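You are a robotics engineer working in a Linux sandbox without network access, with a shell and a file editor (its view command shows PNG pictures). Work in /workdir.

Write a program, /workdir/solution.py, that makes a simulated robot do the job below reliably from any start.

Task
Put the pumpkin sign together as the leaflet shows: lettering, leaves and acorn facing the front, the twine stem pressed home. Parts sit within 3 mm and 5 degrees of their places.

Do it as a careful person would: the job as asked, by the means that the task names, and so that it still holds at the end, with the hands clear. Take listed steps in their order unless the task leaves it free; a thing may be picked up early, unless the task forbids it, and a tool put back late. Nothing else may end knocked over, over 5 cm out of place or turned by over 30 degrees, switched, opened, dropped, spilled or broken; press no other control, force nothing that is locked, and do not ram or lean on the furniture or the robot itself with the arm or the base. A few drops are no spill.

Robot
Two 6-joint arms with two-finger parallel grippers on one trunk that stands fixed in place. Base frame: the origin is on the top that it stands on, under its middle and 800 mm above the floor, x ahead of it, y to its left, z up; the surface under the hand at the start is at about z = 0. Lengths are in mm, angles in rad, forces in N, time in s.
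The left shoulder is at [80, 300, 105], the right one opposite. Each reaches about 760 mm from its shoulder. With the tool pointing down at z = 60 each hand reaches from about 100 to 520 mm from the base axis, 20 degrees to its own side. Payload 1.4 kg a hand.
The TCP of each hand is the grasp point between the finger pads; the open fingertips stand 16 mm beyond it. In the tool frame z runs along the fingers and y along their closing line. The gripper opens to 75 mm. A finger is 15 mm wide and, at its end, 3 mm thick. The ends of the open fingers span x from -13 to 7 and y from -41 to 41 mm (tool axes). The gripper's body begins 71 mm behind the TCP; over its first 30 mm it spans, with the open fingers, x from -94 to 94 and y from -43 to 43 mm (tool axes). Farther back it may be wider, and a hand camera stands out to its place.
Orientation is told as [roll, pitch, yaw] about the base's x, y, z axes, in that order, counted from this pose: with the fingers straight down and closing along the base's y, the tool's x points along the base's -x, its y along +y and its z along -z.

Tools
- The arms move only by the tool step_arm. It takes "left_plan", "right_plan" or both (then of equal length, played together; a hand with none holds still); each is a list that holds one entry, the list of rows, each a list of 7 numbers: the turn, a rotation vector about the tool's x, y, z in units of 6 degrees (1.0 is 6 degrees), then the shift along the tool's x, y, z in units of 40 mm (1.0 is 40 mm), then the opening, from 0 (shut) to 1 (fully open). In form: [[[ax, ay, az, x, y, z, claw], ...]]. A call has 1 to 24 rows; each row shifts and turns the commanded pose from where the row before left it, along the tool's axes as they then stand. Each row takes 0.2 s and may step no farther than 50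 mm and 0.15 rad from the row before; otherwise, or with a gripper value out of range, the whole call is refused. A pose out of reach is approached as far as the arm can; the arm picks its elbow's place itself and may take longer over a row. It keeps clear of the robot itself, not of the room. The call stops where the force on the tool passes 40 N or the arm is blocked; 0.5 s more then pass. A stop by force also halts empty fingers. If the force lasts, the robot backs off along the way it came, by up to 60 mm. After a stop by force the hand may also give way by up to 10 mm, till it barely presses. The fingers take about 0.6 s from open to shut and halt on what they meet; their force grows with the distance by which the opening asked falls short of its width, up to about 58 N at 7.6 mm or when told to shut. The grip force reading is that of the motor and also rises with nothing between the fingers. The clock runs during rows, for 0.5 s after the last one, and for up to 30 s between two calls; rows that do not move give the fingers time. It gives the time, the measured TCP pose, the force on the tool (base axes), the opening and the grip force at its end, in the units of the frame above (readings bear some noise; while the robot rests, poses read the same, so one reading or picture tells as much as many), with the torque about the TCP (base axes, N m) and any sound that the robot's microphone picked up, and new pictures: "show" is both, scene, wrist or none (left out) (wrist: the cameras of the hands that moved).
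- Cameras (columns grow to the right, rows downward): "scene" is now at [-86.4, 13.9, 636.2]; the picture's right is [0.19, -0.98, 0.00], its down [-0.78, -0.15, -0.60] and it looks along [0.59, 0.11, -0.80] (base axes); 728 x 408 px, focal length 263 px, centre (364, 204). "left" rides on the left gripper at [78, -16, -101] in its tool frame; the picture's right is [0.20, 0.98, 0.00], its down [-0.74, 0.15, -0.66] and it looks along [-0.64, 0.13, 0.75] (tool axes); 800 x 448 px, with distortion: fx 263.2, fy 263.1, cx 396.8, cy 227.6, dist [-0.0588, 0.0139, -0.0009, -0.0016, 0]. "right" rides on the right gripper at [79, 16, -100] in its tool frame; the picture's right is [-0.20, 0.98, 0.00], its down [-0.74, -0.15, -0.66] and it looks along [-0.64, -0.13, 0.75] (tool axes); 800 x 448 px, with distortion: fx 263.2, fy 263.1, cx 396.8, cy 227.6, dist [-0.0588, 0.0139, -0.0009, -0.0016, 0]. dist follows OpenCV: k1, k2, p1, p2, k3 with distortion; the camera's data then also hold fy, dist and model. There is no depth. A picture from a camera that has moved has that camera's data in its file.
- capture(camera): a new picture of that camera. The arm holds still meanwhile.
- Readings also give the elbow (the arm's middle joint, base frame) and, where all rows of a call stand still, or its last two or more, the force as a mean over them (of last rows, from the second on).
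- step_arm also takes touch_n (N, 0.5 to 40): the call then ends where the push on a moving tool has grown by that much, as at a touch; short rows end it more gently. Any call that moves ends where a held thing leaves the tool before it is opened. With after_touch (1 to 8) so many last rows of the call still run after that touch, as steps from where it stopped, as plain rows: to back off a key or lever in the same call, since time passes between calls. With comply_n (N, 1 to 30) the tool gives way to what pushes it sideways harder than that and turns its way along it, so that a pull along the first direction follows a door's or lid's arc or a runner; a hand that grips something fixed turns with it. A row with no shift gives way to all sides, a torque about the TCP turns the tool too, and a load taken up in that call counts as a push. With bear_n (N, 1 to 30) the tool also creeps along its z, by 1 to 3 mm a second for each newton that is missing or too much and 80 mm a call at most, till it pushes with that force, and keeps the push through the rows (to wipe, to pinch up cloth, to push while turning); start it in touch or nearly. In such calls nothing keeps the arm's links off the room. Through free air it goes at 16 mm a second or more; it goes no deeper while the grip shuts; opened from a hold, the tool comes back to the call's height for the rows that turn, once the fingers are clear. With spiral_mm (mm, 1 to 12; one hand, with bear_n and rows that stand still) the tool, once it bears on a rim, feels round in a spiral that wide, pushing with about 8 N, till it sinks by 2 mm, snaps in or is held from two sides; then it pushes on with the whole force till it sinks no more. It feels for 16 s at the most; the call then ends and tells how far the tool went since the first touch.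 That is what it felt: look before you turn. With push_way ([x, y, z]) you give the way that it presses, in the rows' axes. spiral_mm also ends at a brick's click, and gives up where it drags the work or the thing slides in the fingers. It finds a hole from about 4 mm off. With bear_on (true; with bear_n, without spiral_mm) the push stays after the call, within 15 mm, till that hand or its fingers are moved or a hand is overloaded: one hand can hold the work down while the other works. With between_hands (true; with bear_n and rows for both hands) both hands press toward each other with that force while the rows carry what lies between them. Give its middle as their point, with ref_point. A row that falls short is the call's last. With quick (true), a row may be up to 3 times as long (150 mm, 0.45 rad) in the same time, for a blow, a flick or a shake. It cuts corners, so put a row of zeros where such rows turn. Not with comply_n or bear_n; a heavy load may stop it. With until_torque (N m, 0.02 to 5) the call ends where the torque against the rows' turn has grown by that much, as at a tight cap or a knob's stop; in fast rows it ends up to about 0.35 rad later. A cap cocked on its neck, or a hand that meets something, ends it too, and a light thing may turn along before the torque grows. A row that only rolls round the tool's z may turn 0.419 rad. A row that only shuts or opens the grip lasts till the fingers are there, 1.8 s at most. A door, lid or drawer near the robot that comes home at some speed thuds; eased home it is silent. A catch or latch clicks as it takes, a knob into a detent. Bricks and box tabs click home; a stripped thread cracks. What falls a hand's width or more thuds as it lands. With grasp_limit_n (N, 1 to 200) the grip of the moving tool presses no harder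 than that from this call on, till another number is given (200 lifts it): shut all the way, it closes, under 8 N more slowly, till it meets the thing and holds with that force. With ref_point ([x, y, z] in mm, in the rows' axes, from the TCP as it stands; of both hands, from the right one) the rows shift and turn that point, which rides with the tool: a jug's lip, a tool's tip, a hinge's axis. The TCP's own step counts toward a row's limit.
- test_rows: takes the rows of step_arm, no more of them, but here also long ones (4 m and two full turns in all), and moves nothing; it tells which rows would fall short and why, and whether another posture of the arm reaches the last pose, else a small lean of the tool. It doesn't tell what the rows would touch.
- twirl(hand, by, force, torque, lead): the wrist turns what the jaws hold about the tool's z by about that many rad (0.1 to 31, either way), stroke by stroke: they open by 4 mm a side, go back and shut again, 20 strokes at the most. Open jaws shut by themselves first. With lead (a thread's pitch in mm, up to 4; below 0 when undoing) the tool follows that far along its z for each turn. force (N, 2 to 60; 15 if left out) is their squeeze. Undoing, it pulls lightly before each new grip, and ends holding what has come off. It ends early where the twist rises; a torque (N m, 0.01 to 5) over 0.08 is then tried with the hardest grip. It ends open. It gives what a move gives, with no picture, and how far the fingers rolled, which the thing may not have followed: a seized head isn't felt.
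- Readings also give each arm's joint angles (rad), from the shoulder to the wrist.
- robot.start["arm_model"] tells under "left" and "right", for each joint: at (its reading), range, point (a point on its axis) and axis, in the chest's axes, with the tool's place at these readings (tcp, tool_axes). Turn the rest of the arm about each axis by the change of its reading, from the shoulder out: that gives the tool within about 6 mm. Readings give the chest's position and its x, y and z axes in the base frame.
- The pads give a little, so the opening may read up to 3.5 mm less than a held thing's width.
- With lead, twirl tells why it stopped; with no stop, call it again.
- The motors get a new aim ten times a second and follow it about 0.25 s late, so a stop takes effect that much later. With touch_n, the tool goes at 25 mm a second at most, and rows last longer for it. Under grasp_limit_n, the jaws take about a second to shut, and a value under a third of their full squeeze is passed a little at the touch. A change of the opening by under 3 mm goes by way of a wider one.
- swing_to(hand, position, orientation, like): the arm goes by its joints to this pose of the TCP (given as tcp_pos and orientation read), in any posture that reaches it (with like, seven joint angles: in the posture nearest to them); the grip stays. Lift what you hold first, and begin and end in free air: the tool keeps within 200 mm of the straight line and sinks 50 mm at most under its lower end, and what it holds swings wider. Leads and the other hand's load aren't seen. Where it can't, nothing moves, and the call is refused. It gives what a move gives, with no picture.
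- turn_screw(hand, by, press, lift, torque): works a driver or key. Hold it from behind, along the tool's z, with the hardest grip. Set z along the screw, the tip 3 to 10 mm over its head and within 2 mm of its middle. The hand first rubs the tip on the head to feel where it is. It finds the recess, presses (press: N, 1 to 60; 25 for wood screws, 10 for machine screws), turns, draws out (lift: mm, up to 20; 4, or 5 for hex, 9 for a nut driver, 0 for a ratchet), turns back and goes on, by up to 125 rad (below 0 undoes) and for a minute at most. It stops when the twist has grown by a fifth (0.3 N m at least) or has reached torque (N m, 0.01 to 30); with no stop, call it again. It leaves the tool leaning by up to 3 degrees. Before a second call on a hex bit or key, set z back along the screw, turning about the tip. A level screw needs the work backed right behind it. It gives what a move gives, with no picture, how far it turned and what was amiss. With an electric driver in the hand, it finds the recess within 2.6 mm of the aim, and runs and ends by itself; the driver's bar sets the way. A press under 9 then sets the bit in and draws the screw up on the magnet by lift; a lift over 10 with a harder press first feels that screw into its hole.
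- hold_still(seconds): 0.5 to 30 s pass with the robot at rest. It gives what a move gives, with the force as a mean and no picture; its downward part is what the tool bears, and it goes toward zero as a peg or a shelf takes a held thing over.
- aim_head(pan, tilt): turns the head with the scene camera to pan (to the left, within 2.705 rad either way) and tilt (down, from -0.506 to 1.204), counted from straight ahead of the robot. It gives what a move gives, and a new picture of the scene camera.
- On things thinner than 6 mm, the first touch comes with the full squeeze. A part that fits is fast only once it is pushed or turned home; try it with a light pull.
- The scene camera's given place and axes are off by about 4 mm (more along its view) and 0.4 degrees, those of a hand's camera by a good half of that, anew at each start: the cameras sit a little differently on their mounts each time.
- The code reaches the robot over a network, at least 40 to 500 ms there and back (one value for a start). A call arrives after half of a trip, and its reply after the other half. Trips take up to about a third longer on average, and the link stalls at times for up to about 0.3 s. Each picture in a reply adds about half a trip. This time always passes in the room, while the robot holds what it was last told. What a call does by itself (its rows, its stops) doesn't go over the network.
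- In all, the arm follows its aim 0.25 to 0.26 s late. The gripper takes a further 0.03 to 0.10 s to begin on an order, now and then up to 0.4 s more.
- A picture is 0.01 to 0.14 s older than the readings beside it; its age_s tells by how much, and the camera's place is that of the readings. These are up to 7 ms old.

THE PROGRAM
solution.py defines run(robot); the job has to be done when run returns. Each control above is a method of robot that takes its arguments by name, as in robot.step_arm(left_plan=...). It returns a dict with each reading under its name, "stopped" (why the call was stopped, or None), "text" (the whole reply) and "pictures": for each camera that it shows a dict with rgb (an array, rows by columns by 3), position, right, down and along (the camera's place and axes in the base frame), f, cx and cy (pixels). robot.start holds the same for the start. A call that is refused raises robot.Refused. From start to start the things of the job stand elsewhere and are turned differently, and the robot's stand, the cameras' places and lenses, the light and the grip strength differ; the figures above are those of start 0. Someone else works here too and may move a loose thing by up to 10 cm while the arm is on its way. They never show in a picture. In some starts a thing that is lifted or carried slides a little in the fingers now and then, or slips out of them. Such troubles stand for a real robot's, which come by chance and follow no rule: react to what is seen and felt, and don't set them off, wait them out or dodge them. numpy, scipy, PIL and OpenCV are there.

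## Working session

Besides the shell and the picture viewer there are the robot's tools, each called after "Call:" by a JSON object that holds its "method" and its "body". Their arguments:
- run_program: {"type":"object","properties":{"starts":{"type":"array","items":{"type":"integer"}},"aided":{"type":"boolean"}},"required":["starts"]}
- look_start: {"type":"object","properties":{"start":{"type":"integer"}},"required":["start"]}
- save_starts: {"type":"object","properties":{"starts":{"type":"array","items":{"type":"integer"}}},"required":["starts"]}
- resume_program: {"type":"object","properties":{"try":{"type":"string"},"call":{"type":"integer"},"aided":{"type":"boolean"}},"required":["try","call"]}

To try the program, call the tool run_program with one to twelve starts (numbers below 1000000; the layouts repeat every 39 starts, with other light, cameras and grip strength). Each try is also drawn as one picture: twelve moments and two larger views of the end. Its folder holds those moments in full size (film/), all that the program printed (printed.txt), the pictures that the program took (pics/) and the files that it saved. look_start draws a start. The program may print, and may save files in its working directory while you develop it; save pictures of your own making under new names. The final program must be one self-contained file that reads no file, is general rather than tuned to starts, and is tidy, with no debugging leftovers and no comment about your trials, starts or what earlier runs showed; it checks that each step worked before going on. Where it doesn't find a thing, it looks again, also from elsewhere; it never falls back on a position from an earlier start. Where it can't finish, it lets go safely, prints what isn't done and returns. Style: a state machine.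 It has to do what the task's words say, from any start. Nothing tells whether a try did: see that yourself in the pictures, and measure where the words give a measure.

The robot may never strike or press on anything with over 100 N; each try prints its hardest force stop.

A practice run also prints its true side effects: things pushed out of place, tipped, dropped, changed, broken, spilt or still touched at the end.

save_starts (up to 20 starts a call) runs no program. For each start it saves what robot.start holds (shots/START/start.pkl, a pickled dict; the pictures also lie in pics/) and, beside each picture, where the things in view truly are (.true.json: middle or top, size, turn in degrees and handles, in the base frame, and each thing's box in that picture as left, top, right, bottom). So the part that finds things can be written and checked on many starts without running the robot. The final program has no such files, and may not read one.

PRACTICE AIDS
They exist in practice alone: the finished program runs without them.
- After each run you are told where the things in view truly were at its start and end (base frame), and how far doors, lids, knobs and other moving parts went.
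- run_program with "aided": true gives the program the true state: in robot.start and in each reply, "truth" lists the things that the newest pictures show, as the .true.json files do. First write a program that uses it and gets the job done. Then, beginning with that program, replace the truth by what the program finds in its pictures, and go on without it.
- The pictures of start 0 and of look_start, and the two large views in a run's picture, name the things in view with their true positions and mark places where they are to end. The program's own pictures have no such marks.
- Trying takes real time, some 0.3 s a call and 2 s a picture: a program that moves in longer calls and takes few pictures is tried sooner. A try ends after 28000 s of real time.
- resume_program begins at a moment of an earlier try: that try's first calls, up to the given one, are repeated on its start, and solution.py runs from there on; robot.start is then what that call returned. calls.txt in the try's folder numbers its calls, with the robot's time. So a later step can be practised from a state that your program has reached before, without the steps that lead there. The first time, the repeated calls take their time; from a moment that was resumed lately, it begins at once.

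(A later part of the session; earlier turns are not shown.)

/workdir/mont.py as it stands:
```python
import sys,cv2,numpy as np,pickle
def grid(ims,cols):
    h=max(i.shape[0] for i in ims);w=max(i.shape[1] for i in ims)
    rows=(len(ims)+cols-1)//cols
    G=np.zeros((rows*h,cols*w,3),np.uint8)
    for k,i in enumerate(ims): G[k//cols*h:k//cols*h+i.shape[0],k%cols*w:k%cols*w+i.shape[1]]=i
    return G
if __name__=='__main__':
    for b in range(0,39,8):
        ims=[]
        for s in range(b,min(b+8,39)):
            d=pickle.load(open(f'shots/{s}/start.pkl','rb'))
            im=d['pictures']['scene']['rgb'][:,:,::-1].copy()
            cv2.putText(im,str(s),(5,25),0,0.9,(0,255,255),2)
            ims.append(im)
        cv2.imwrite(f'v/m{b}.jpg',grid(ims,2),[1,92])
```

View /workdir/v/m0.jpg

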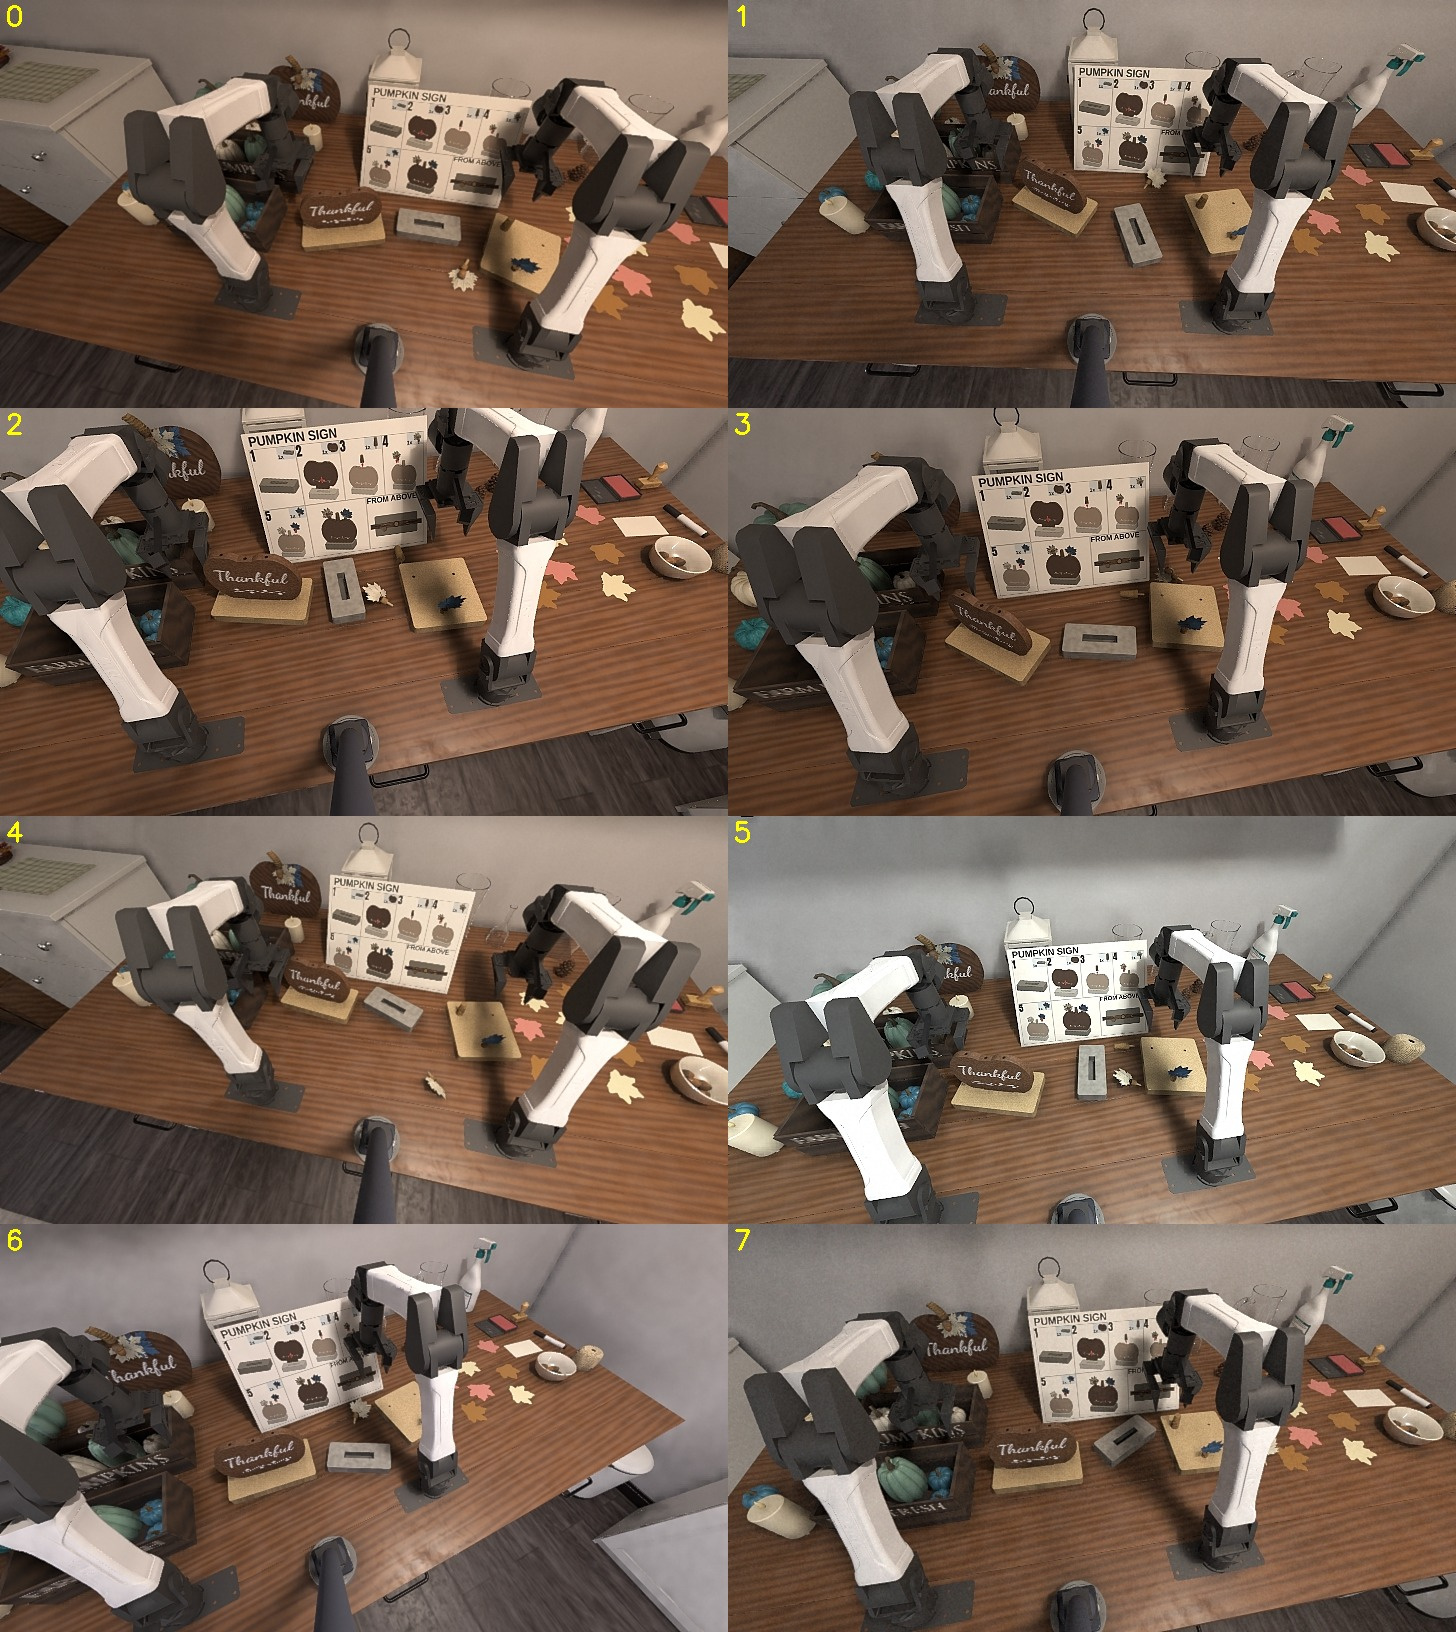

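```bash
cd /workdir; mkdir -p dev; cat > dev/kin0.py <<'E'
import numpy as np, cv2, time, os, sys, pickle
from scipy.spatial.transform import Rotation as Rot
R0=np.diag([-1.,1.,-1.])
def rv(v): return cv2.Rodrigues(np.asarray(v,float))[0]
def logR(R): return Rot.from_matrix(R).as_rotvec()
def rpy2R(o): return Rot.from_euler('xyz',o).as_matrix()@R0
def R2rpy(R): return Rot.from_matrix(R@R0.T).as_euler('xyz')
def T_(R,p):
    T=np.eye(4);T[:3,:3]=R;T[:3,3]=p;return T
def pose(r,h): return T_(rpy2R(r[h+'_orientation']),r[h+'_tcp_pos'])
class Kin:
    def __init__(s,start,h):
        m=start['arm_model'][h]; idx=[0,1,3,4,5,6]; c=np.array(start['chest position'])
        s.at=np.array(m['at'])[idx]; s.rng=np.array(m['range'])[idx]
        s.pt=np.array(m['point'])[idx]+c; s.ax=np.array(m['axis'])[idx]; s.ax/=np.linalg.norm(s.ax,axis=1)[:,None]
        s.T=T_(Rot.from_matrix(np.array(m['tool_axes']).T).as_matrix(),np.array(m['tcp'])+c)
    def fk(s,q,jac=False):
        R=np.eye(3);p=np.zeros(3);A=[];P=[]
        for i in range(6):
            A.append(R@s.ax[i]);P.append(R@s.pt[i]+p)
            Ri=rv(s.ax[i]*(q[i]-s.at[i])); p=p+R@(s.pt[i]-Ri@s.pt[i]); R=R@Ri
        T=T_(R,p)@s.T
        if not jac: return T
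        A=np.array(A);P=np.array(P)
        return T,np.vstack([np.cross(A,T[:3,3]-P).T,A.T]),P
    def ik(s,T,q,margin=0.02):
        q=np.array(q,float)
        for _ in range(60):
            F,J,_p=s.fk(q,True)
            e=np.r_[T[:3,3]-F[:3,3],200*logR(T[:3,:3]@F[:3,:3].T)]
            if np.linalg.norm(e)<0.05: break
            J=J*np.r_[1,1,1,200,200,200][:,None]
            dq=np.linalg.solve(J.T@J+25*np.eye(6),J.T@e); dq*=min(1,0.4/np.abs(dq).max())
            q=np.clip(q+dq,s.rng[:,0]+margin,s.rng[:,1]-margin)
        return q,np.linalg.norm(e)
def q6(r,h): return np.array(r[h+'_joint angles'])[[0,1,3,4,5,6]]
def q7(q): return [float(x) for x in (q[0],q[1],0,q[2],q[3],q[4],q[5])]
E
cat > dev/ex1.py <<'E'
def run(robot):
    print(os.getcwd(), os.listdir('.'), os.path.exists('/workdir/dev/kin0.py'), cv2.__version__, np.__version__)
    s=robot.start
    print([k for k in s]); print(s.get('truth'))
    K={h:Kin(s,h) for h in ('left','right')}
    r=s
    def go(h,p,o):
        T=T_(rpy2R(o),p); q,e=K[h].ik(T,q6(s,h))
        print('go',h,p,o,q.round(2),e)
        try: r=robot.swing_to(hand=h,position=list(p),orientation=list(o),like=q7(q))
        except robot.Refused as ex:
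            print('refused',ex); return
        print(r['text'])
        print('fk',K[h].fk(q6(r,h))[:3,3].round(1),R2rpy(K[h].fk(q6(r,h))[:3,:3]).round(3))
        r=robot.capture(camera=h)
        print(list(r.keys()))
    go('right',[330,-280,220],[0,-0.5,0])
    go('right',[370,-150,230],[0,-0.7,0])
    go('right',[380,-60,230],[0,-0.7,0])
    go('right',[380,-60,160],[0,-0.5,0])
    go('right',[360,-90,110],[0,0,0])
    go('right',[240,-180,110],[0,0,0])
    go('right',[230,-180,65],[0,0,0])
    go('right',[200,-300,150],[0,0,0])
    go('right',[170,-300,80],[0,0,0])
E
cat dev/kin0.py dev/ex1.py > solution.py
```

```text
(no output)
```

Call:
{"method": "run_program", "body": {"starts": [0], "aided": true}}

```text
start 0: the program ran to its end; ended at 11 s after 17 calls; force stops 0; side effects: none; picture: runs/004_start0/film.png
truly, at the start (base frame, mm): slotted sign foot middle [329.0, -88.0, 16.0], turned 90.0 degrees; pumpkin-shaped sign board middle [287.0, 144.0, 87.0], turned -72.0 degrees; acorn spray middle [206.0, -184.0, 13.0], turned 64.0 degrees; leaf spray middle [236.0, -309.0, 51.0], turned -108.0 degrees; twine stem middle [358.0, -292.0, 39.0], turned -18.0 degrees; mini pumpkin middle [280.0, 395.0, 36.0], turned -5.0 degrees; sign trimmings board middle [293.0, -328.0, 13.0], turned -108.0 degrees; mini pumpkin middle [217.0, 380.0, 36.0], turned 118.0 degrees; mini pumpkin middle [427.0, 380.0, 36.0], turned -47.0 degrees; tall foam gourd middle [270.0, 467.0, 75.0], turned -76.0 degrees; sign rest middle [287.0, 145.0, 14.0], turned -72.0 degrees; wooden crate middle [250.0, 460.0, 55.0], turned 0.0 degrees; mini pumpkin middle [490.0, 395.0, 36.0], turned 141.0 degrees; wooden crate middle [460.0, 460.0, 55.0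], turned 0.0 degrees; fabric maple leaf middle [352.0, -502.0, 0.0], its own corners [[369.0, -542.0, 0.0], [373.0, -464.0, 0.0], [329.0, -458.0, 0.0], [324.0, -543.0, 0.0]], 100% lying open; sign leaflet middle [538.0, -82.0, 133.0], turned -90.0 degrees
truly, at the end (base frame, mm): slotted sign foot middle [329.0, -88.0, 16.0], turned 90.0 degrees; pumpkin-shaped sign board middle [287.0, 144.0, 87.0], turned -72.0 degrees; acorn spray middle [206.0, -184.0, 13.0], turned 64.0 degrees; leaf spray middle [236.0, -309.0, 51.0], turned -108.0 degrees; twine stem middle [358.0, -292.0, 39.0], turned -18.0 degrees; mini pumpkin middle [280.0, 395.0, 36.0], turned -5.0 degrees; mini pumpkin middle [217.0, 380.0, 36.0], turned 118.0 degrees; sign trimmings board middle [293.0, -328.0, 13.0], turned -108.0 degrees; mini pumpkin middle [427.0, 380.0, 36.0], turned -47.0 degrees; tall foam gourd middle [270.0, 467.0, 75.0], turned -76.0 degrees; sign rest middle [287.0, 145.0, 14.0], turned -72.0 degrees; wooden crate middle [250.0, 460.0, 55.0], turned 0.0 degrees; mini pumpkin middle [490.0, 395.0, 36.0], turned 141.0 degrees; wooden crate middle [460.0, 460.0, 55.0], turned 0.0 degrees; tall foam gourd middle [480.0, 467.0, 75.0], turned 134.0 degrees; fabric maple leaf middle [215.0, -513.0, 0.0], its own corners [[256.0, -499.0, 0.0], [178.0, -489.0, 0.0], [169.0, -533.0, 0.0], [254.0, -544.0, 0.0]], 100% lying open
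0]
right_tcp_pos: [240.1, -180.0, 110.1]
right_orientation: [-0.014, 0.007, -0.003]
right_wrist_force: [3.4, 2.7, 2.3]
right_wrist_torque: [-0.07, 0.02, -0.05]
right_width: 75.1
right_grip_force: 0.0
right_joint angles: [0.497, -0.054, 0.0, 1.939, 1.269, 1.58, 0.501]
right_elbow: [64.9, -297.0, 369.1]
chest position: [-0.1, 0.1, 105.1]
chest axes: [[1.0, 0.0, 0.0], [0.0, 1.0, 0.0], [0.0, 0.0, 1.0]]
head pan, tilt: [0.187, 0.925]
fk [ 240.2 -179.8  110.2] [-0.014  0.006 -0.004]
['stopped', 'text', 'taken', 'truth', 'pictures']
go right [230, -180, 65] [0, 0, 0] [ 0.51 -0.07  2.14  1.08  1.57  0.51] 9.651920551730497e-05
t: 9.4
left_tcp_pos: [305.4, 295.6, 129.0]
left_orientation: [-0.005, 0.005, 0.0]
left_wrist_force: [0.4, 0.5, 0.8]
left_wrist_torque: [0.03, -0.03, 0.01]
left_width: 75.1
left_grip_force: 0.1
left_joint angles: [0.012, 0.07, 0.0, 1.738, 1.339, 1.566, 0.01]
left_elbow: [99.1, 299.9, 367.9]
right_tcp_pos: [231.9, -180.9, 65.3]
right_orientation: [-0.01, 0.0, 0.0]
right_wrist_force: [4.6, 1.2, 2.2]
right_wrist_torque: [-0.1, 0.04, 0.05]
right_width: 75.1
right_grip_force: 0.1
right_joint angles: [0.51, -0.063, 0.0, 2.128, 1.082, 1.58, 0.51]
right_elbow: [63.0, -298.2, 368.8]
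chest position: [-0.1, 0.1, 105.1]
chest axes: [[1.0, 0.0, 0.0], [0.0, 1.0, 0.0], [0.0, 0.0, 1.0]]
head pan, tilt: [0.187, 0.925]
fk [ 231.5 -181.    65. ] [-0.011  0.     0.   ]
['stopped', 'text', 'taken', 'truth', 'pictures']
go right [200, -300, 150] [0, 0, 0] [-0.   -0.33  2.    1.47  1.57 -0.  ] 0.007394167367117242
t: 10.8
left_tcp_pos: [305.4, 295.5, 129.0]
left_orientation: [-0.005, 0.005, -0.002]
left_wrist_force: [-0.1, -0.4, 0.1]
left_wrist_torque: [-0.01, -0.04, 0.0]
left_width: 75.1
left_grip_force: 0.0
left_joint angles: [0.012, 0.07, 0.0, 1.738, 1.339, 1.566, 0.01]
left_elbow: [99.1, 299.1, 367.9]
right_tcp_pos: [199.8, -301.4, 146.5]
right_orientation: [-0.014, 0.009, -0.005]
right_wrist_force: [0.1, 0.3, -2.4]
right_wrist_torque: [-0.05, -0.05, -0.07]
right_width: 75.1
right_grip_force: 0.0
right_joint angles: [0.005, -0.325, 0.0, 2.012, 1.464, 1.585, 0.009]
right_elbow: [-4.0, -300.0, 355.0]
chest position: [-0.1, 0.1, 105.1]
chest axes: [[1.0, 0.0, 0.0], [0.0, 1.0, 0.0], [0.0, 0.0, 1.0]]
head pan, tilt: [0.187, 0.925]
fk [ 199.7 -301.1  146.7] [-0.014  0.009 -0.004]
['stopped', 'text', 'taken', 'truth', 'pictures']
go right [170, -300, 80] [0, 0, 0] [-0.   -0.46  2.36  1.25  1.57 -0.  ] 0.0009437957774984667
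refused it found no way there; nothing moved
```

```bash
cd /workdir; ls runs/004_start0 runs/004_start0/pics; head -c 700 runs/004_start0/printed.txt; grep -E "^go|right_tcp|right_ori|refused" runs/004_start0/printed.txt; python3 - <<'E'
import cv2,glob,sys
sys.path.insert(0,'/workdir')
from mont import grid
fs=sorted(glob.glob('/workdir/runs/004_start0/pics/*right.png'))[-8:]
print(fs)
cv2.imwrite('/workdir/v/a.jpg',grid([cv2.imread(f)[::-1,::-1] for f in fs],2),[1,92])
E
```

```text
runs/004_start0:
calls.txt
film
film.png
pics
printed.txt
solution.py

runs/004_start0/pics:
000_left.json
000_left.png
000_right.json
000_right.png
000_scene.json
000_scene.png
002_right.json
002_right.png
004_right.json
004_right.png
006_right.json
006_right.png
009_right.json
009_right.png
011_right.json
011_right.png
013_right.json
013_right.png
015_right.json
015_right.png
018_right.json
018_right.png
/workdir/runs/004_start0 ['.link', 'solution.py', 'printed.txt', 'pics'] True 4.12.0 2.3.5
['stopped', 'text', 't', 'left_tcp_pos', 'left_orientation', 'left_wrist_force', 'left_wrist_torque', 'left_width', 'left_grip_force', 'left_joint angles', 'left_elbow', 'right_tcp_pos', 'right_orientation', 'right_wrist_force', 'right_wrist_torque', 'right_width', 'right_grip_force', 'right_joint angles', 'right_elbow', 'chest position', 'chest axes', 'head pan, tilt', 'truth', 'pictures', 'arm_model']
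[{'name': 'slotted sign foot', 'centre': [329.0, -88.0, 16.0], 'size': [170.0, 78.0, 32.0], 'yaw': 90.0, 'tilt': 0, 'foot_top_z': [0.0, 32.0]}, {'name': 'pumpkin-shaped sign board', 'centre': [287.0, 14['stopped', 'text', 't', 'left_tcp_pos', 'left_orientation', 'left_wrist_force', 'left_wrist_torque', 'left_width', 'left_grip_force', 'left_joint angles', 'left_elbow', 'right_tcp_pos', 'right_orientation', 'right_wrist_force', 'right_wrist_torque', 'right_width', 'right_grip_force', 'right_joint angles', 'right_elbow', 'chest position', 'chest axes', 'head pan, tilt', 'truth', 'pictures', 'arm_model']
go right [330, -280, 220] [0, -0.5, 0] [ 0.09 -0.23  1.68  1.2   1.61  0.08] 0.00030991604206739116
right_tcp_pos: [329.6, -280.2, 222.0]
right_orientation: [0.005, -0.503, 0.002]
go right [370, -150, 230] [0, -0.7, 0] [ 0.56 -0.09  1.58  1.03  1.92  0.45] 0.0016482775049871951
right_tcp_pos: [366.8, -151.8, 228.7]
right_orientation: [-0.007, -0.691, 0.01]
go right [380, -60, 230] [0, -0.7, 0] [0.77 0.18 1.29 1.13 2.04 0.64] 0.01563603585540636
right_tcp_pos: [378.7, -61.3, 230.1]
right_orientation: [0.002, -0.697, 0.007]
go right [380, -60, 160] [0, -0.5, 0] [0.71 0.27 1.4  1.08 1.89 0.65] 0.0046127021270439515
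right_tcp_pos: [379.0, -60.1, 164.9]
right_orientation: [-0.001, -0.508, 0.007]
go right [360, -90, 110] [0, 0, 0] [0.55 0.52 1.23 1.39 1.57 0.55] 0.0011928733647537924
right_tcp_pos: [358.7, -90.4, 109.9]
right_orientation: [-0.007, -0.003, -0.004]
go right [240, -180, 110] [0, 0, 0] [ 0.49 -0.07  1.95  1.26  1.57  0.49] 0.008262786457374304
right_tcp_pos: [240.1, -180.0, 110.1]
right_orientation: [-0.014, 0.007, -0.003]
go right [230, -180, 65] [0, 0, 0] [ 0.51 -0.07  2.14  1.08  1.57  0.51] 9.651920551730497e-05
right_tcp_pos: [231.9, -180.9, 65.3]
right_orientation: [-0.01, 0.0, 0.0]
go right [200, -300, 150] [0, 0, 0] [-0.   -0.33  2.    1.47  1.57 -0.  ] 0.007394167367117242
right_tcp_pos: [199.8, -301.4, 146.5]
right_orientation: [-0.014, 0.009, -0.005]
go right [170, -300, 80] [0, 0, 0] [-0.   -0.46  2.36  1.25  1.57 -0.  ] 0.0009437957774984667
refused it found no way there; nothing moved
['/workdir/runs/004_start0/pics/002_right.png', '/workdir/runs/004_start0/pics/004_right.png', '/workdir/runs/004_start0/pics/006_right.png', '/workdir/runs/004_start0/pics/009_right.png', '/workdir/runs/004_start0/pics/011_right.png', '/workdir/runs/004_start0/pics/013_right.png', '/workdir/runs/004_start0/pics/015_right.png', '/workdir/runs/004_start0/pics/018_right.png']
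```

View /workdir/v/a.jpg

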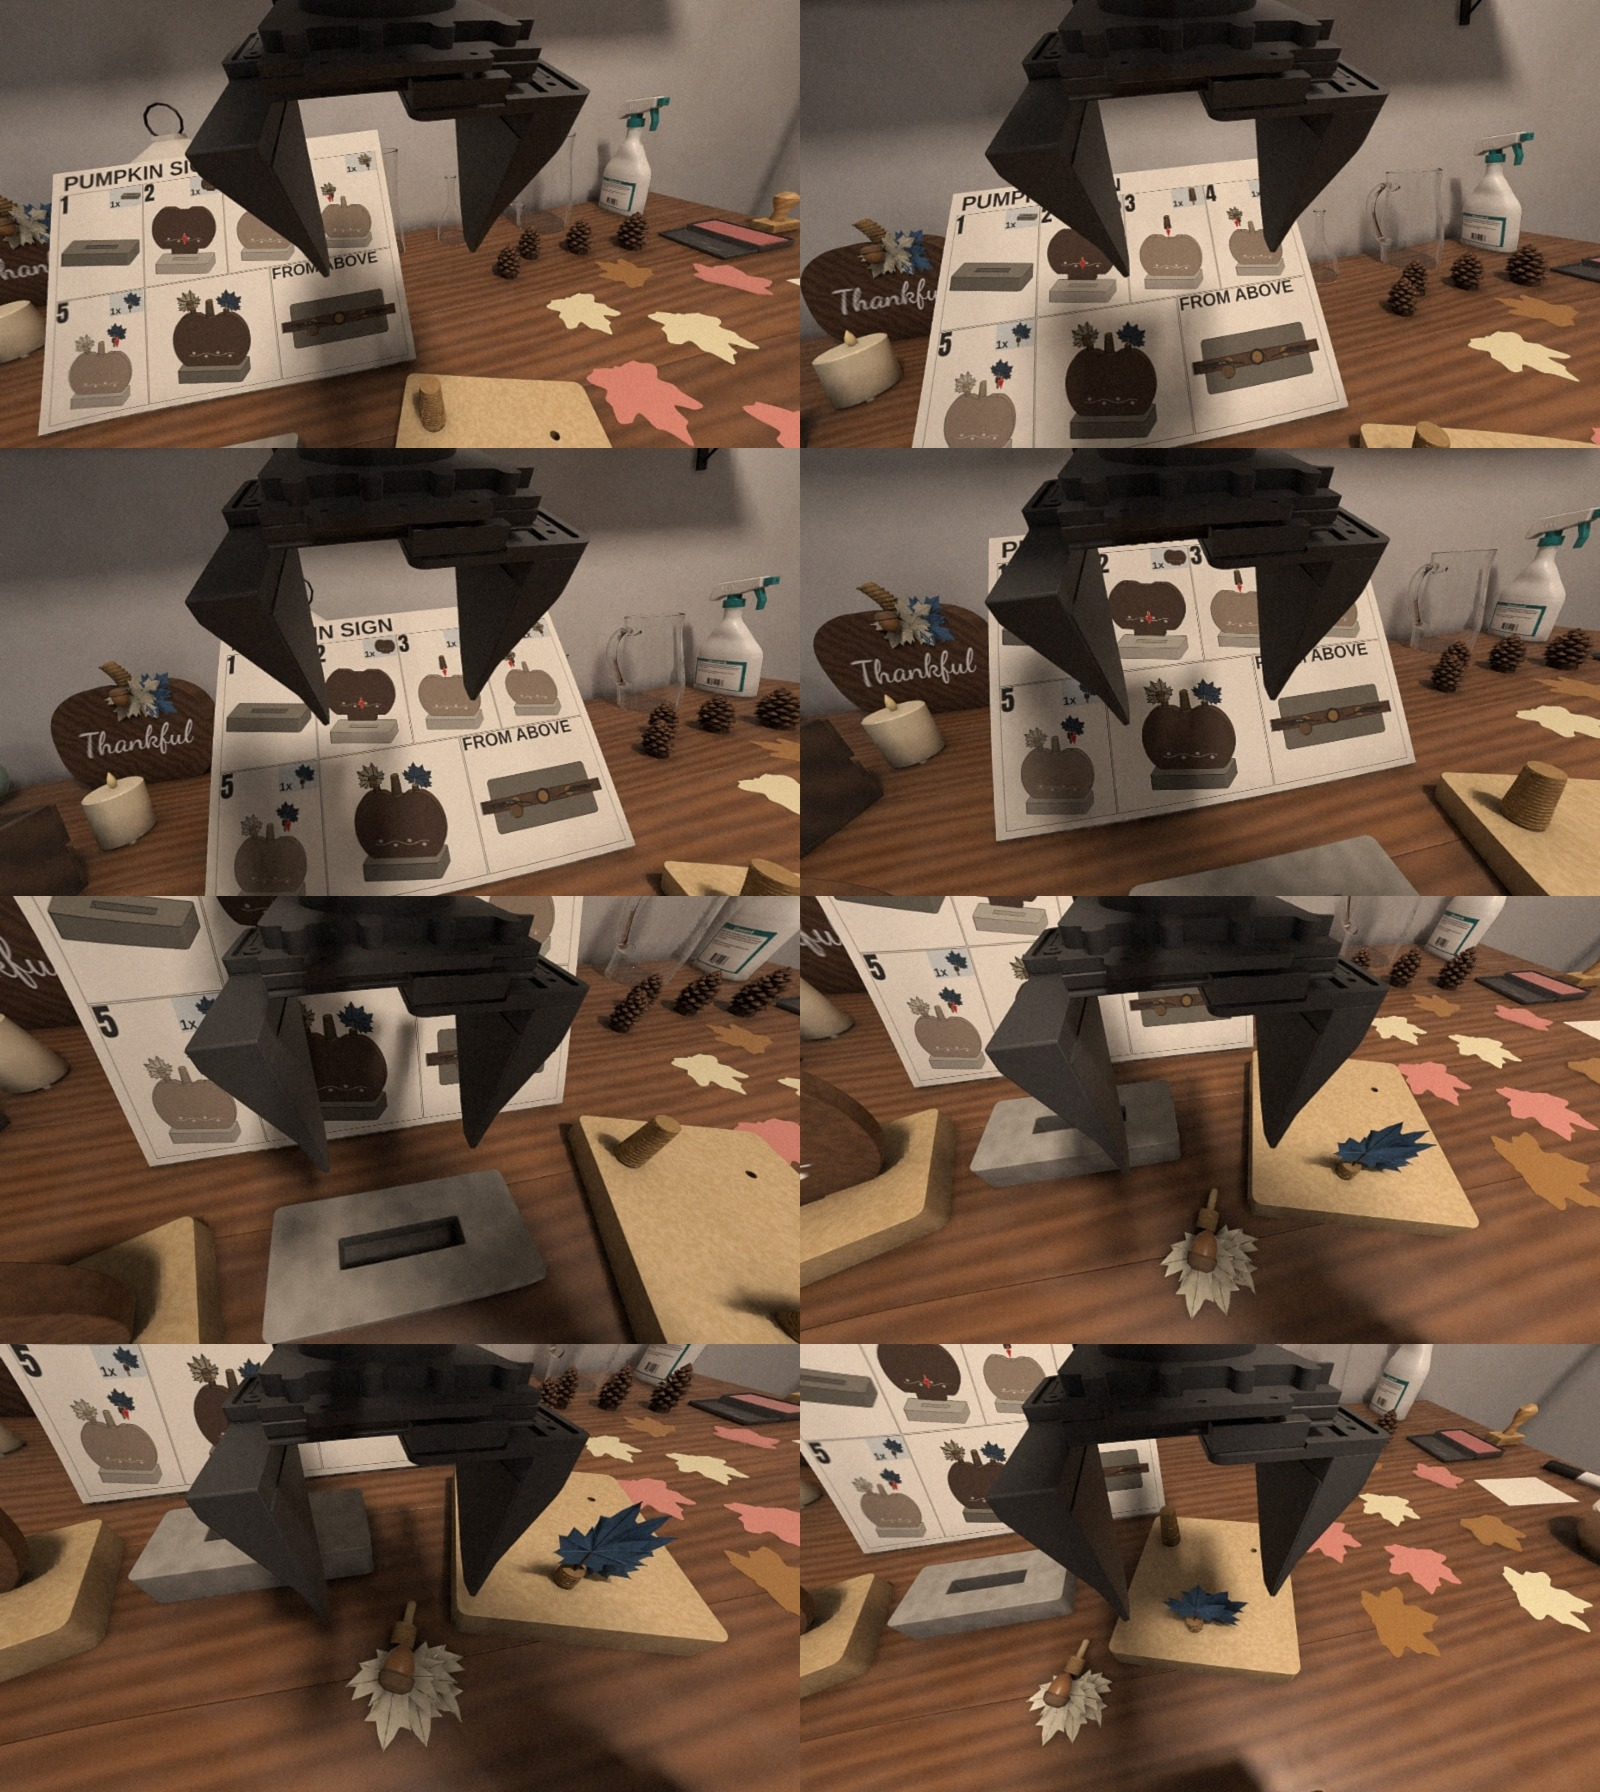

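```bash
cd /workdir; python3 - <<'E'
import cv2,glob,sys
sys.path.insert(0,'/workdir')
from mont import grid
def c(n,x,y,w,h,z):
    im=cv2.imread(f'/workdir/runs/004_start0/pics/{n:03d}_right.png')[::-1,::-1]
    im=(255*(im/255.)**0.7).astype('uint8')
    return cv2.resize(im[y:y+h,x:x+w],None,fx=z,fy=z,interpolation=cv2.INTER_CUBIC)
cv2.imwrite('/workdir/v/a.jpg',grid([c(6,330,280,150,165,4),c(6,465,280,150,165,4),c(15,330,245,150,165,4),c(15,535,120,150,165,4)],2),[1,92])
E
```

```text
(no output)
```

View /workdir/v/a.jpg

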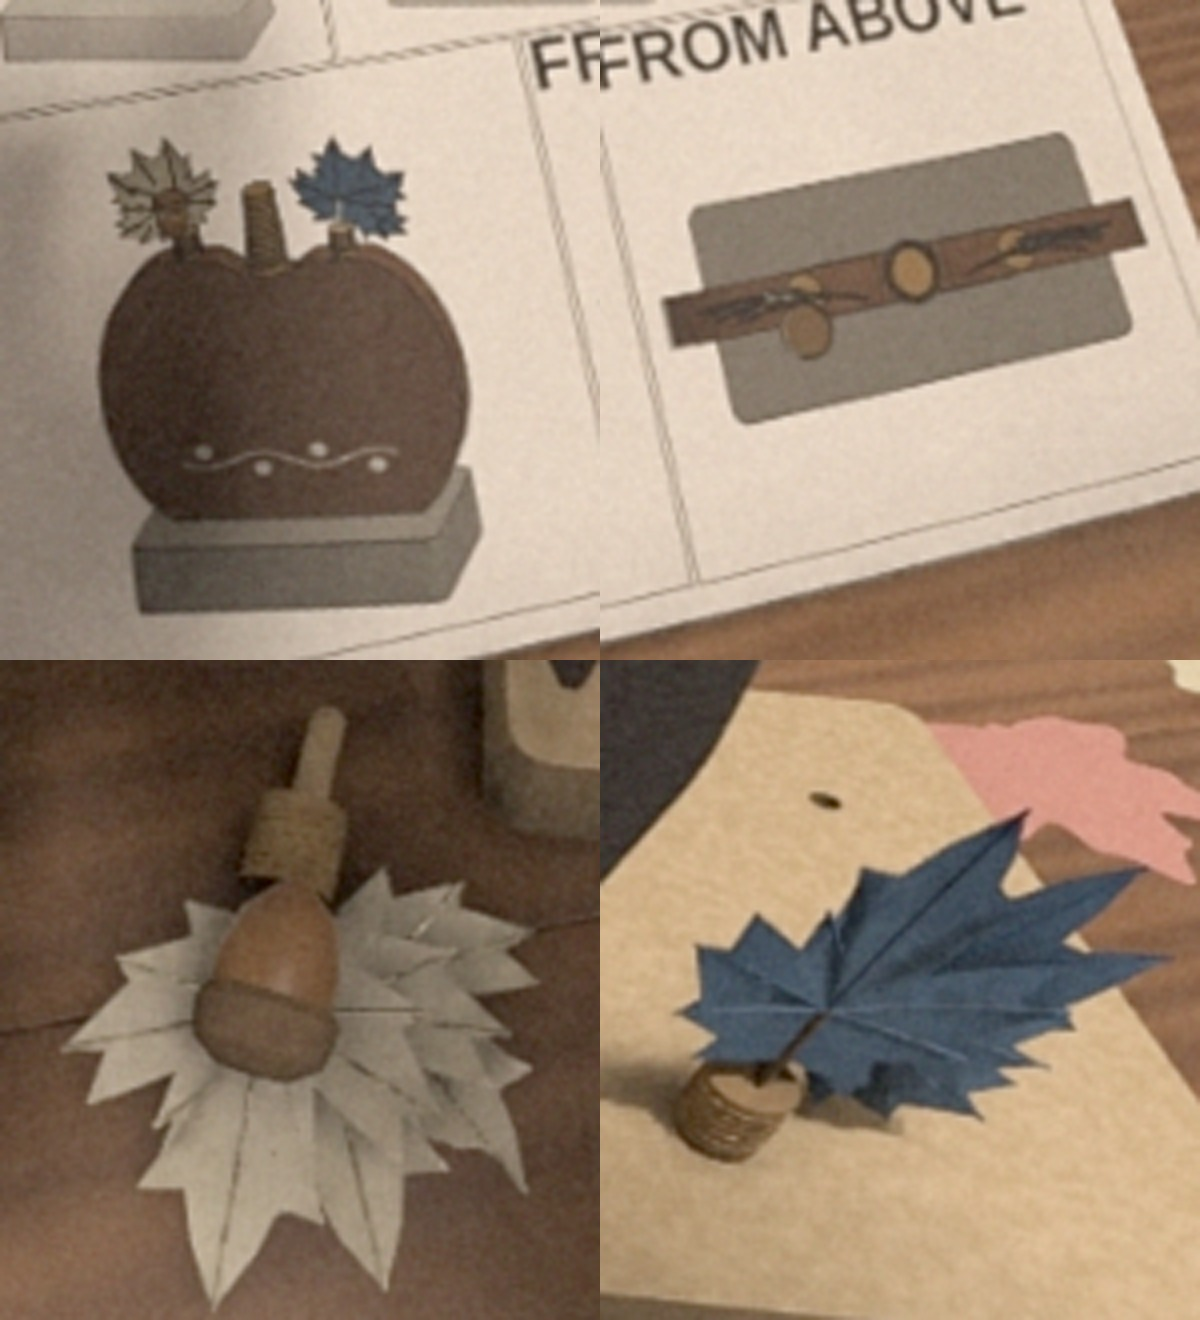

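```bash
cd /workdir; cat >> dev/kin0.py <<'E'
class Log:
    """records every reply to a pickle"""
    def __init__(s,robot): s.r=robot; s.log=[('start',{},robot.start)]; s.start=robot.start; s.Refused=robot.Refused
    def __getattr__(s,n):
        f=getattr(s.r,n)
        def g(**k):
            r=f(**k); s.log.append((n,k,r)); return r
        return g
    def save(s): pickle.dump(s.log,open('log.pkl','wb'))
def rows_between(A,B,claw,mm=30,rad=0.1,nmin=1):
    w=logR(A[:3,:3].T@B[:3,:3]); d=B[:3,3]-A[:3,3]
    n=int(max(nmin,np.ceil(np.linalg.norm(d)/mm),np.ceil(np.linalg.norm(w)/rad)))
    rows=[]
    for i in range(n):
        R=A[:3,:3]@rv(w*i/n)
        rows.append([float(x) for x in np.r_[w/n/np.radians(6),R.T@d/n/40,claw]])
    return rows
E
cat > dev/ex2.py <<'E'
def run(robot):
    robot=Log(robot); s=robot.start
    K={h:Kin(s,h) for h in ('left','right')}
    h='right'
    def pr(tag,r): print(tag,r['t'],r[h+'_tcp_pos'],r[h+'_orientation'],r[h+'_joint angles'],r[h+'_wrist_force'],r['stopped'])
    def st(rows,**k): return robot.step_arm(**{h+'_plan':[rows]},**k)
    pr('s',s)
    for i in range(3): pr('zero',st([[0,0,0,0,0,0,1]]))
    r=st([[0,0,0,0.5,0.5,-0.1,1]]*5); pr('move',r); print(r['text'])
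    for i in range(2): pr('zero',st([[0,0,0,0,0,0,1]]))
    for i in range(8): pr('y+1',st([[0,0,0,0,1/40,0,1]]))
    for i in range(10): pr('y-1',st([[0,0,0,0,-1/40,0,1]]))
    for i in range(8): pr('z+1',st([[0,0,0,0,0,1/40,1]]))
    for i in range(10): pr('z-1',st([[0,0,0,0,0,-1/40,1]]))
    for i in range(8): pr('x+1',st([[0,0,0,1/40,0,0,1]]))
    for i in range(10): pr('x-1',st([[0,0,0,-1/40,0,0,1]]))
    r=st([[1,0,0,1,0,0,1]]*1); pr('rot+shift',r)
    r=robot.test_rows(right_plan=[[[0,0,0,0,0,-5,1]]]); print(r)
    robot.save()
E
cat dev/kin0.py dev/ex2.py > solution.py
```

```text
(no output)
```

Call:
{"method": "run_program", "body": {"starts": [0]}}

```text
start 0: the program ran to its end; ended at 54 s after 62 calls; force stops 0; side effects: none; picture: runs/005_start0/film.png
truly, at the start (base frame, mm): slotted sign foot middle [329.0, -88.0, 16.0], turned 90.0 degrees; pumpkin-shaped sign board middle [287.0, 144.0, 87.0], turned -72.0 degrees; acorn spray middle [206.0, -184.0, 13.0], turned 64.0 degrees; leaf spray middle [236.0, -309.0, 51.0], turned -108.0 degrees; twine stem middle [358.0, -292.0, 39.0], turned -18.0 degrees; mini pumpkin middle [280.0, 395.0, 36.0], turned -5.0 degrees; sign trimmings board middle [293.0, -328.0, 13.0], turned -108.0 degrees; mini pumpkin middle [217.0, 380.0, 36.0], turned 118.0 degrees; mini pumpkin middle [427.0, 380.0, 36.0], turned -47.0 degrees; tall foam gourd middle [270.0, 467.0, 75.0], turned -76.0 degrees; sign rest middle [287.0, 145.0, 14.0], turned -72.0 degrees; wooden crate middle [250.0, 460.0, 55.0], turned 0.0 degrees; mini pumpkin middle [490.0, 395.0, 36.0], turned 141.0 degrees; wooden crate middle [460.0, 460.0, 55.0], turned 0.0 degrees; fabric maple leaf middle [352.0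, -502.0, 0.0], its own corners [[369.0, -542.0, 0.0], [373.0, -464.0, 0.0], [329.0, -458.0, 0.0], [324.0, -543.0, 0.0]], 100% lying open; sign leaflet middle [538.0, -82.0, 133.0], turned -90.0 degrees
truly, at the end (base frame, mm): slotted sign foot middle [329.0, -88.0, 16.0], turned 90.0 degrees; pumpkin-shaped sign board middle [287.0, 144.0, 87.0], turned -72.0 degrees; acorn spray middle [206.0, -184.0, 13.0], turned 64.0 degrees; leaf spray middle [236.0, -309.0, 51.0], turned -108.0 degrees; twine stem middle [358.0, -292.0, 39.0], turned -18.0 degrees; mini pumpkin middle [280.0, 395.0, 36.0], turned -5.0 degrees; mini pumpkin middle [217.0, 380.0, 36.0], turned 118.0 degrees; mini pumpkin middle [427.0, 380.0, 36.0], turned -47.0 degrees; tall foam gourd middle [270.0, 467.0, 75.0], turned -76.0 degrees; sign rest middle [287.0, 145.0, 14.0], turned -72.0 degrees; sign trimmings board middle [293.0, -328.0, 13.0], turned -108.0 degrees; wooden crate middle [250.0, 460.0, 55.0], turned 0.0 degrees; mini pumpkin middle [490.0, 395.0, 36.0], turned 141.0 degrees; wooden crate middle [460.0, 460.0, 55.0], turned 0.0 degrees; tall foam gourd middle [480.0, 467.0, 75.0], turned 134.0 degrees; tall foam gourd middle [440.0, 542.0, 76.0], turned 39.0 degrees
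 0.1, -0.2] None
x+1 40.0 [296.0, -196.9, 146.4] [0.007, 0.023, -0.002] [0.344, 0.119, 0.0, 1.618, 1.422, 1.557, 0.346] [2.9, 0.9, 1.8] None
x+1 40.9 [295.7, -197.1, 147.1] [0.009, 0.021, -0.002] [0.344, 0.115, 0.0, 1.618, 1.424, 1.557, 0.346] [1.2, 0.0, -1.0] None
x+1 41.7 [295.4, -196.5, 147.5] [0.009, 0.019, 0.0] [0.347, 0.113, 0.0, 1.62, 1.424, 1.557, 0.347] [3.2, 1.0, 0.8] None
x+1 42.6 [293.8, -197.3, 147.4] [0.009, 0.021, 0.0] [0.346, 0.108, 0.0, 1.627, 1.422, 1.557, 0.347] [3.6, 1.7, 2.1] None
x+1 43.5 [292.4, -197.1, 147.4] [0.007, 0.023, 0.0] [0.347, 0.106, 0.0, 1.63, 1.424, 1.557, 0.347] [3.0, -0.2, 0.3] None
x+1 44.3 [292.5, -197.3, 147.9] [0.009, 0.019, 0.0] [0.347, 0.103, 0.0, 1.63, 1.424, 1.557, 0.347] [3.3, 1.0, 1.0] None
x-1 45.2 [292.6, -197.3, 147.9] [0.009, 0.019, 0.0] [0.347, 0.103, 0.0, 1.63, 1.424, 1.557, 0.347] [3.1, 1.2, 0.3] None
x-1 46.0 [292.6, -197.4, 147.8] [0.009, 0.019, 0.0] [0.347, 0.103, 0.0, 1.63, 1.424, 1.557, 0.347] [1.1, 0.9, 0.0] None
x-1 46.9 [292.6, -197.5, 147.8] [0.009, 0.019, 0.0] [0.347, 0.103, 0.0, 1.63, 1.424, 1.557, 0.347] [0.1, 0.5, -1.0] None
x-1 47.8 [292.8, -197.6, 147.8] [0.009, 0.019, 0.0] [0.346, 0.103, 0.0, 1.63, 1.424, 1.557, 0.347] [-0.1, 0.2, -0.6] None
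x-1 48.7 [292.9, -197.5, 148.0] [0.009, 0.019, 0.0] [0.346, 0.103, 0.0, 1.63, 1.424, 1.557, 0.347] [-3.3, -1.3, -3.0] None
x-1 49.5 [294.2, -197.2, 148.6] [0.01, 0.016, -0.002] [0.346, 0.105, 0.0, 1.623, 1.424, 1.557, 0.347] [-3.6, -2.3, -1.8] None
x-1 50.4 [294.5, -197.1, 148.3] [0.01, 0.016, -0.002] [0.346, 0.106, 0.0, 1.623, 1.424, 1.557, 0.347] [-3.6, -1.3, -2.4] None
x-1 51.3 [296.1, -197.3, 149.4] [0.01, 0.014, -0.003] [0.344, 0.112, 0.0, 1.614, 1.426, 1.557, 0.346] [-2.9, -0.8, -1.5] None
x-1 52.1 [296.9, -197.0, 148.1] [0.009, 0.017, -0.003] [0.342, 0.119, 0.0, 1.613, 1.426, 1.557, 0.346] [-4.2, -0.1, -2.6] None
x-1 53.0 [297.4, -196.5, 148.7] [0.01, 0.016, -0.003] [0.342, 0.117, 0.0, 1.609, 1.426, 1.557, 0.346] [-2.5, -0.8, -1.8] None
rot+shift 53.9 [263.1, -196.6, 148.4] [-0.089, 0.017, -0.002] [0.442, 0.033, 0.0, 1.703, 1.457, 1.644, 0.445] [5.0, 1.5, 2.7] None
{'stopped': None, 'text': 'right hand would fall short: row 1 (row 1: joint 4 at its end (1 is at the shoulder); short by 183.0 mm and 0.0 rad; no clear posture reaches the last pose from here)', 'right hand would fall short': 'row 1 (row 1: joint 4 at its end (1 is at the shoulder); short by 183.0 mm and 0.0 rad; no clear posture reaches the last pose from here)', 'pictures': {}}
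```

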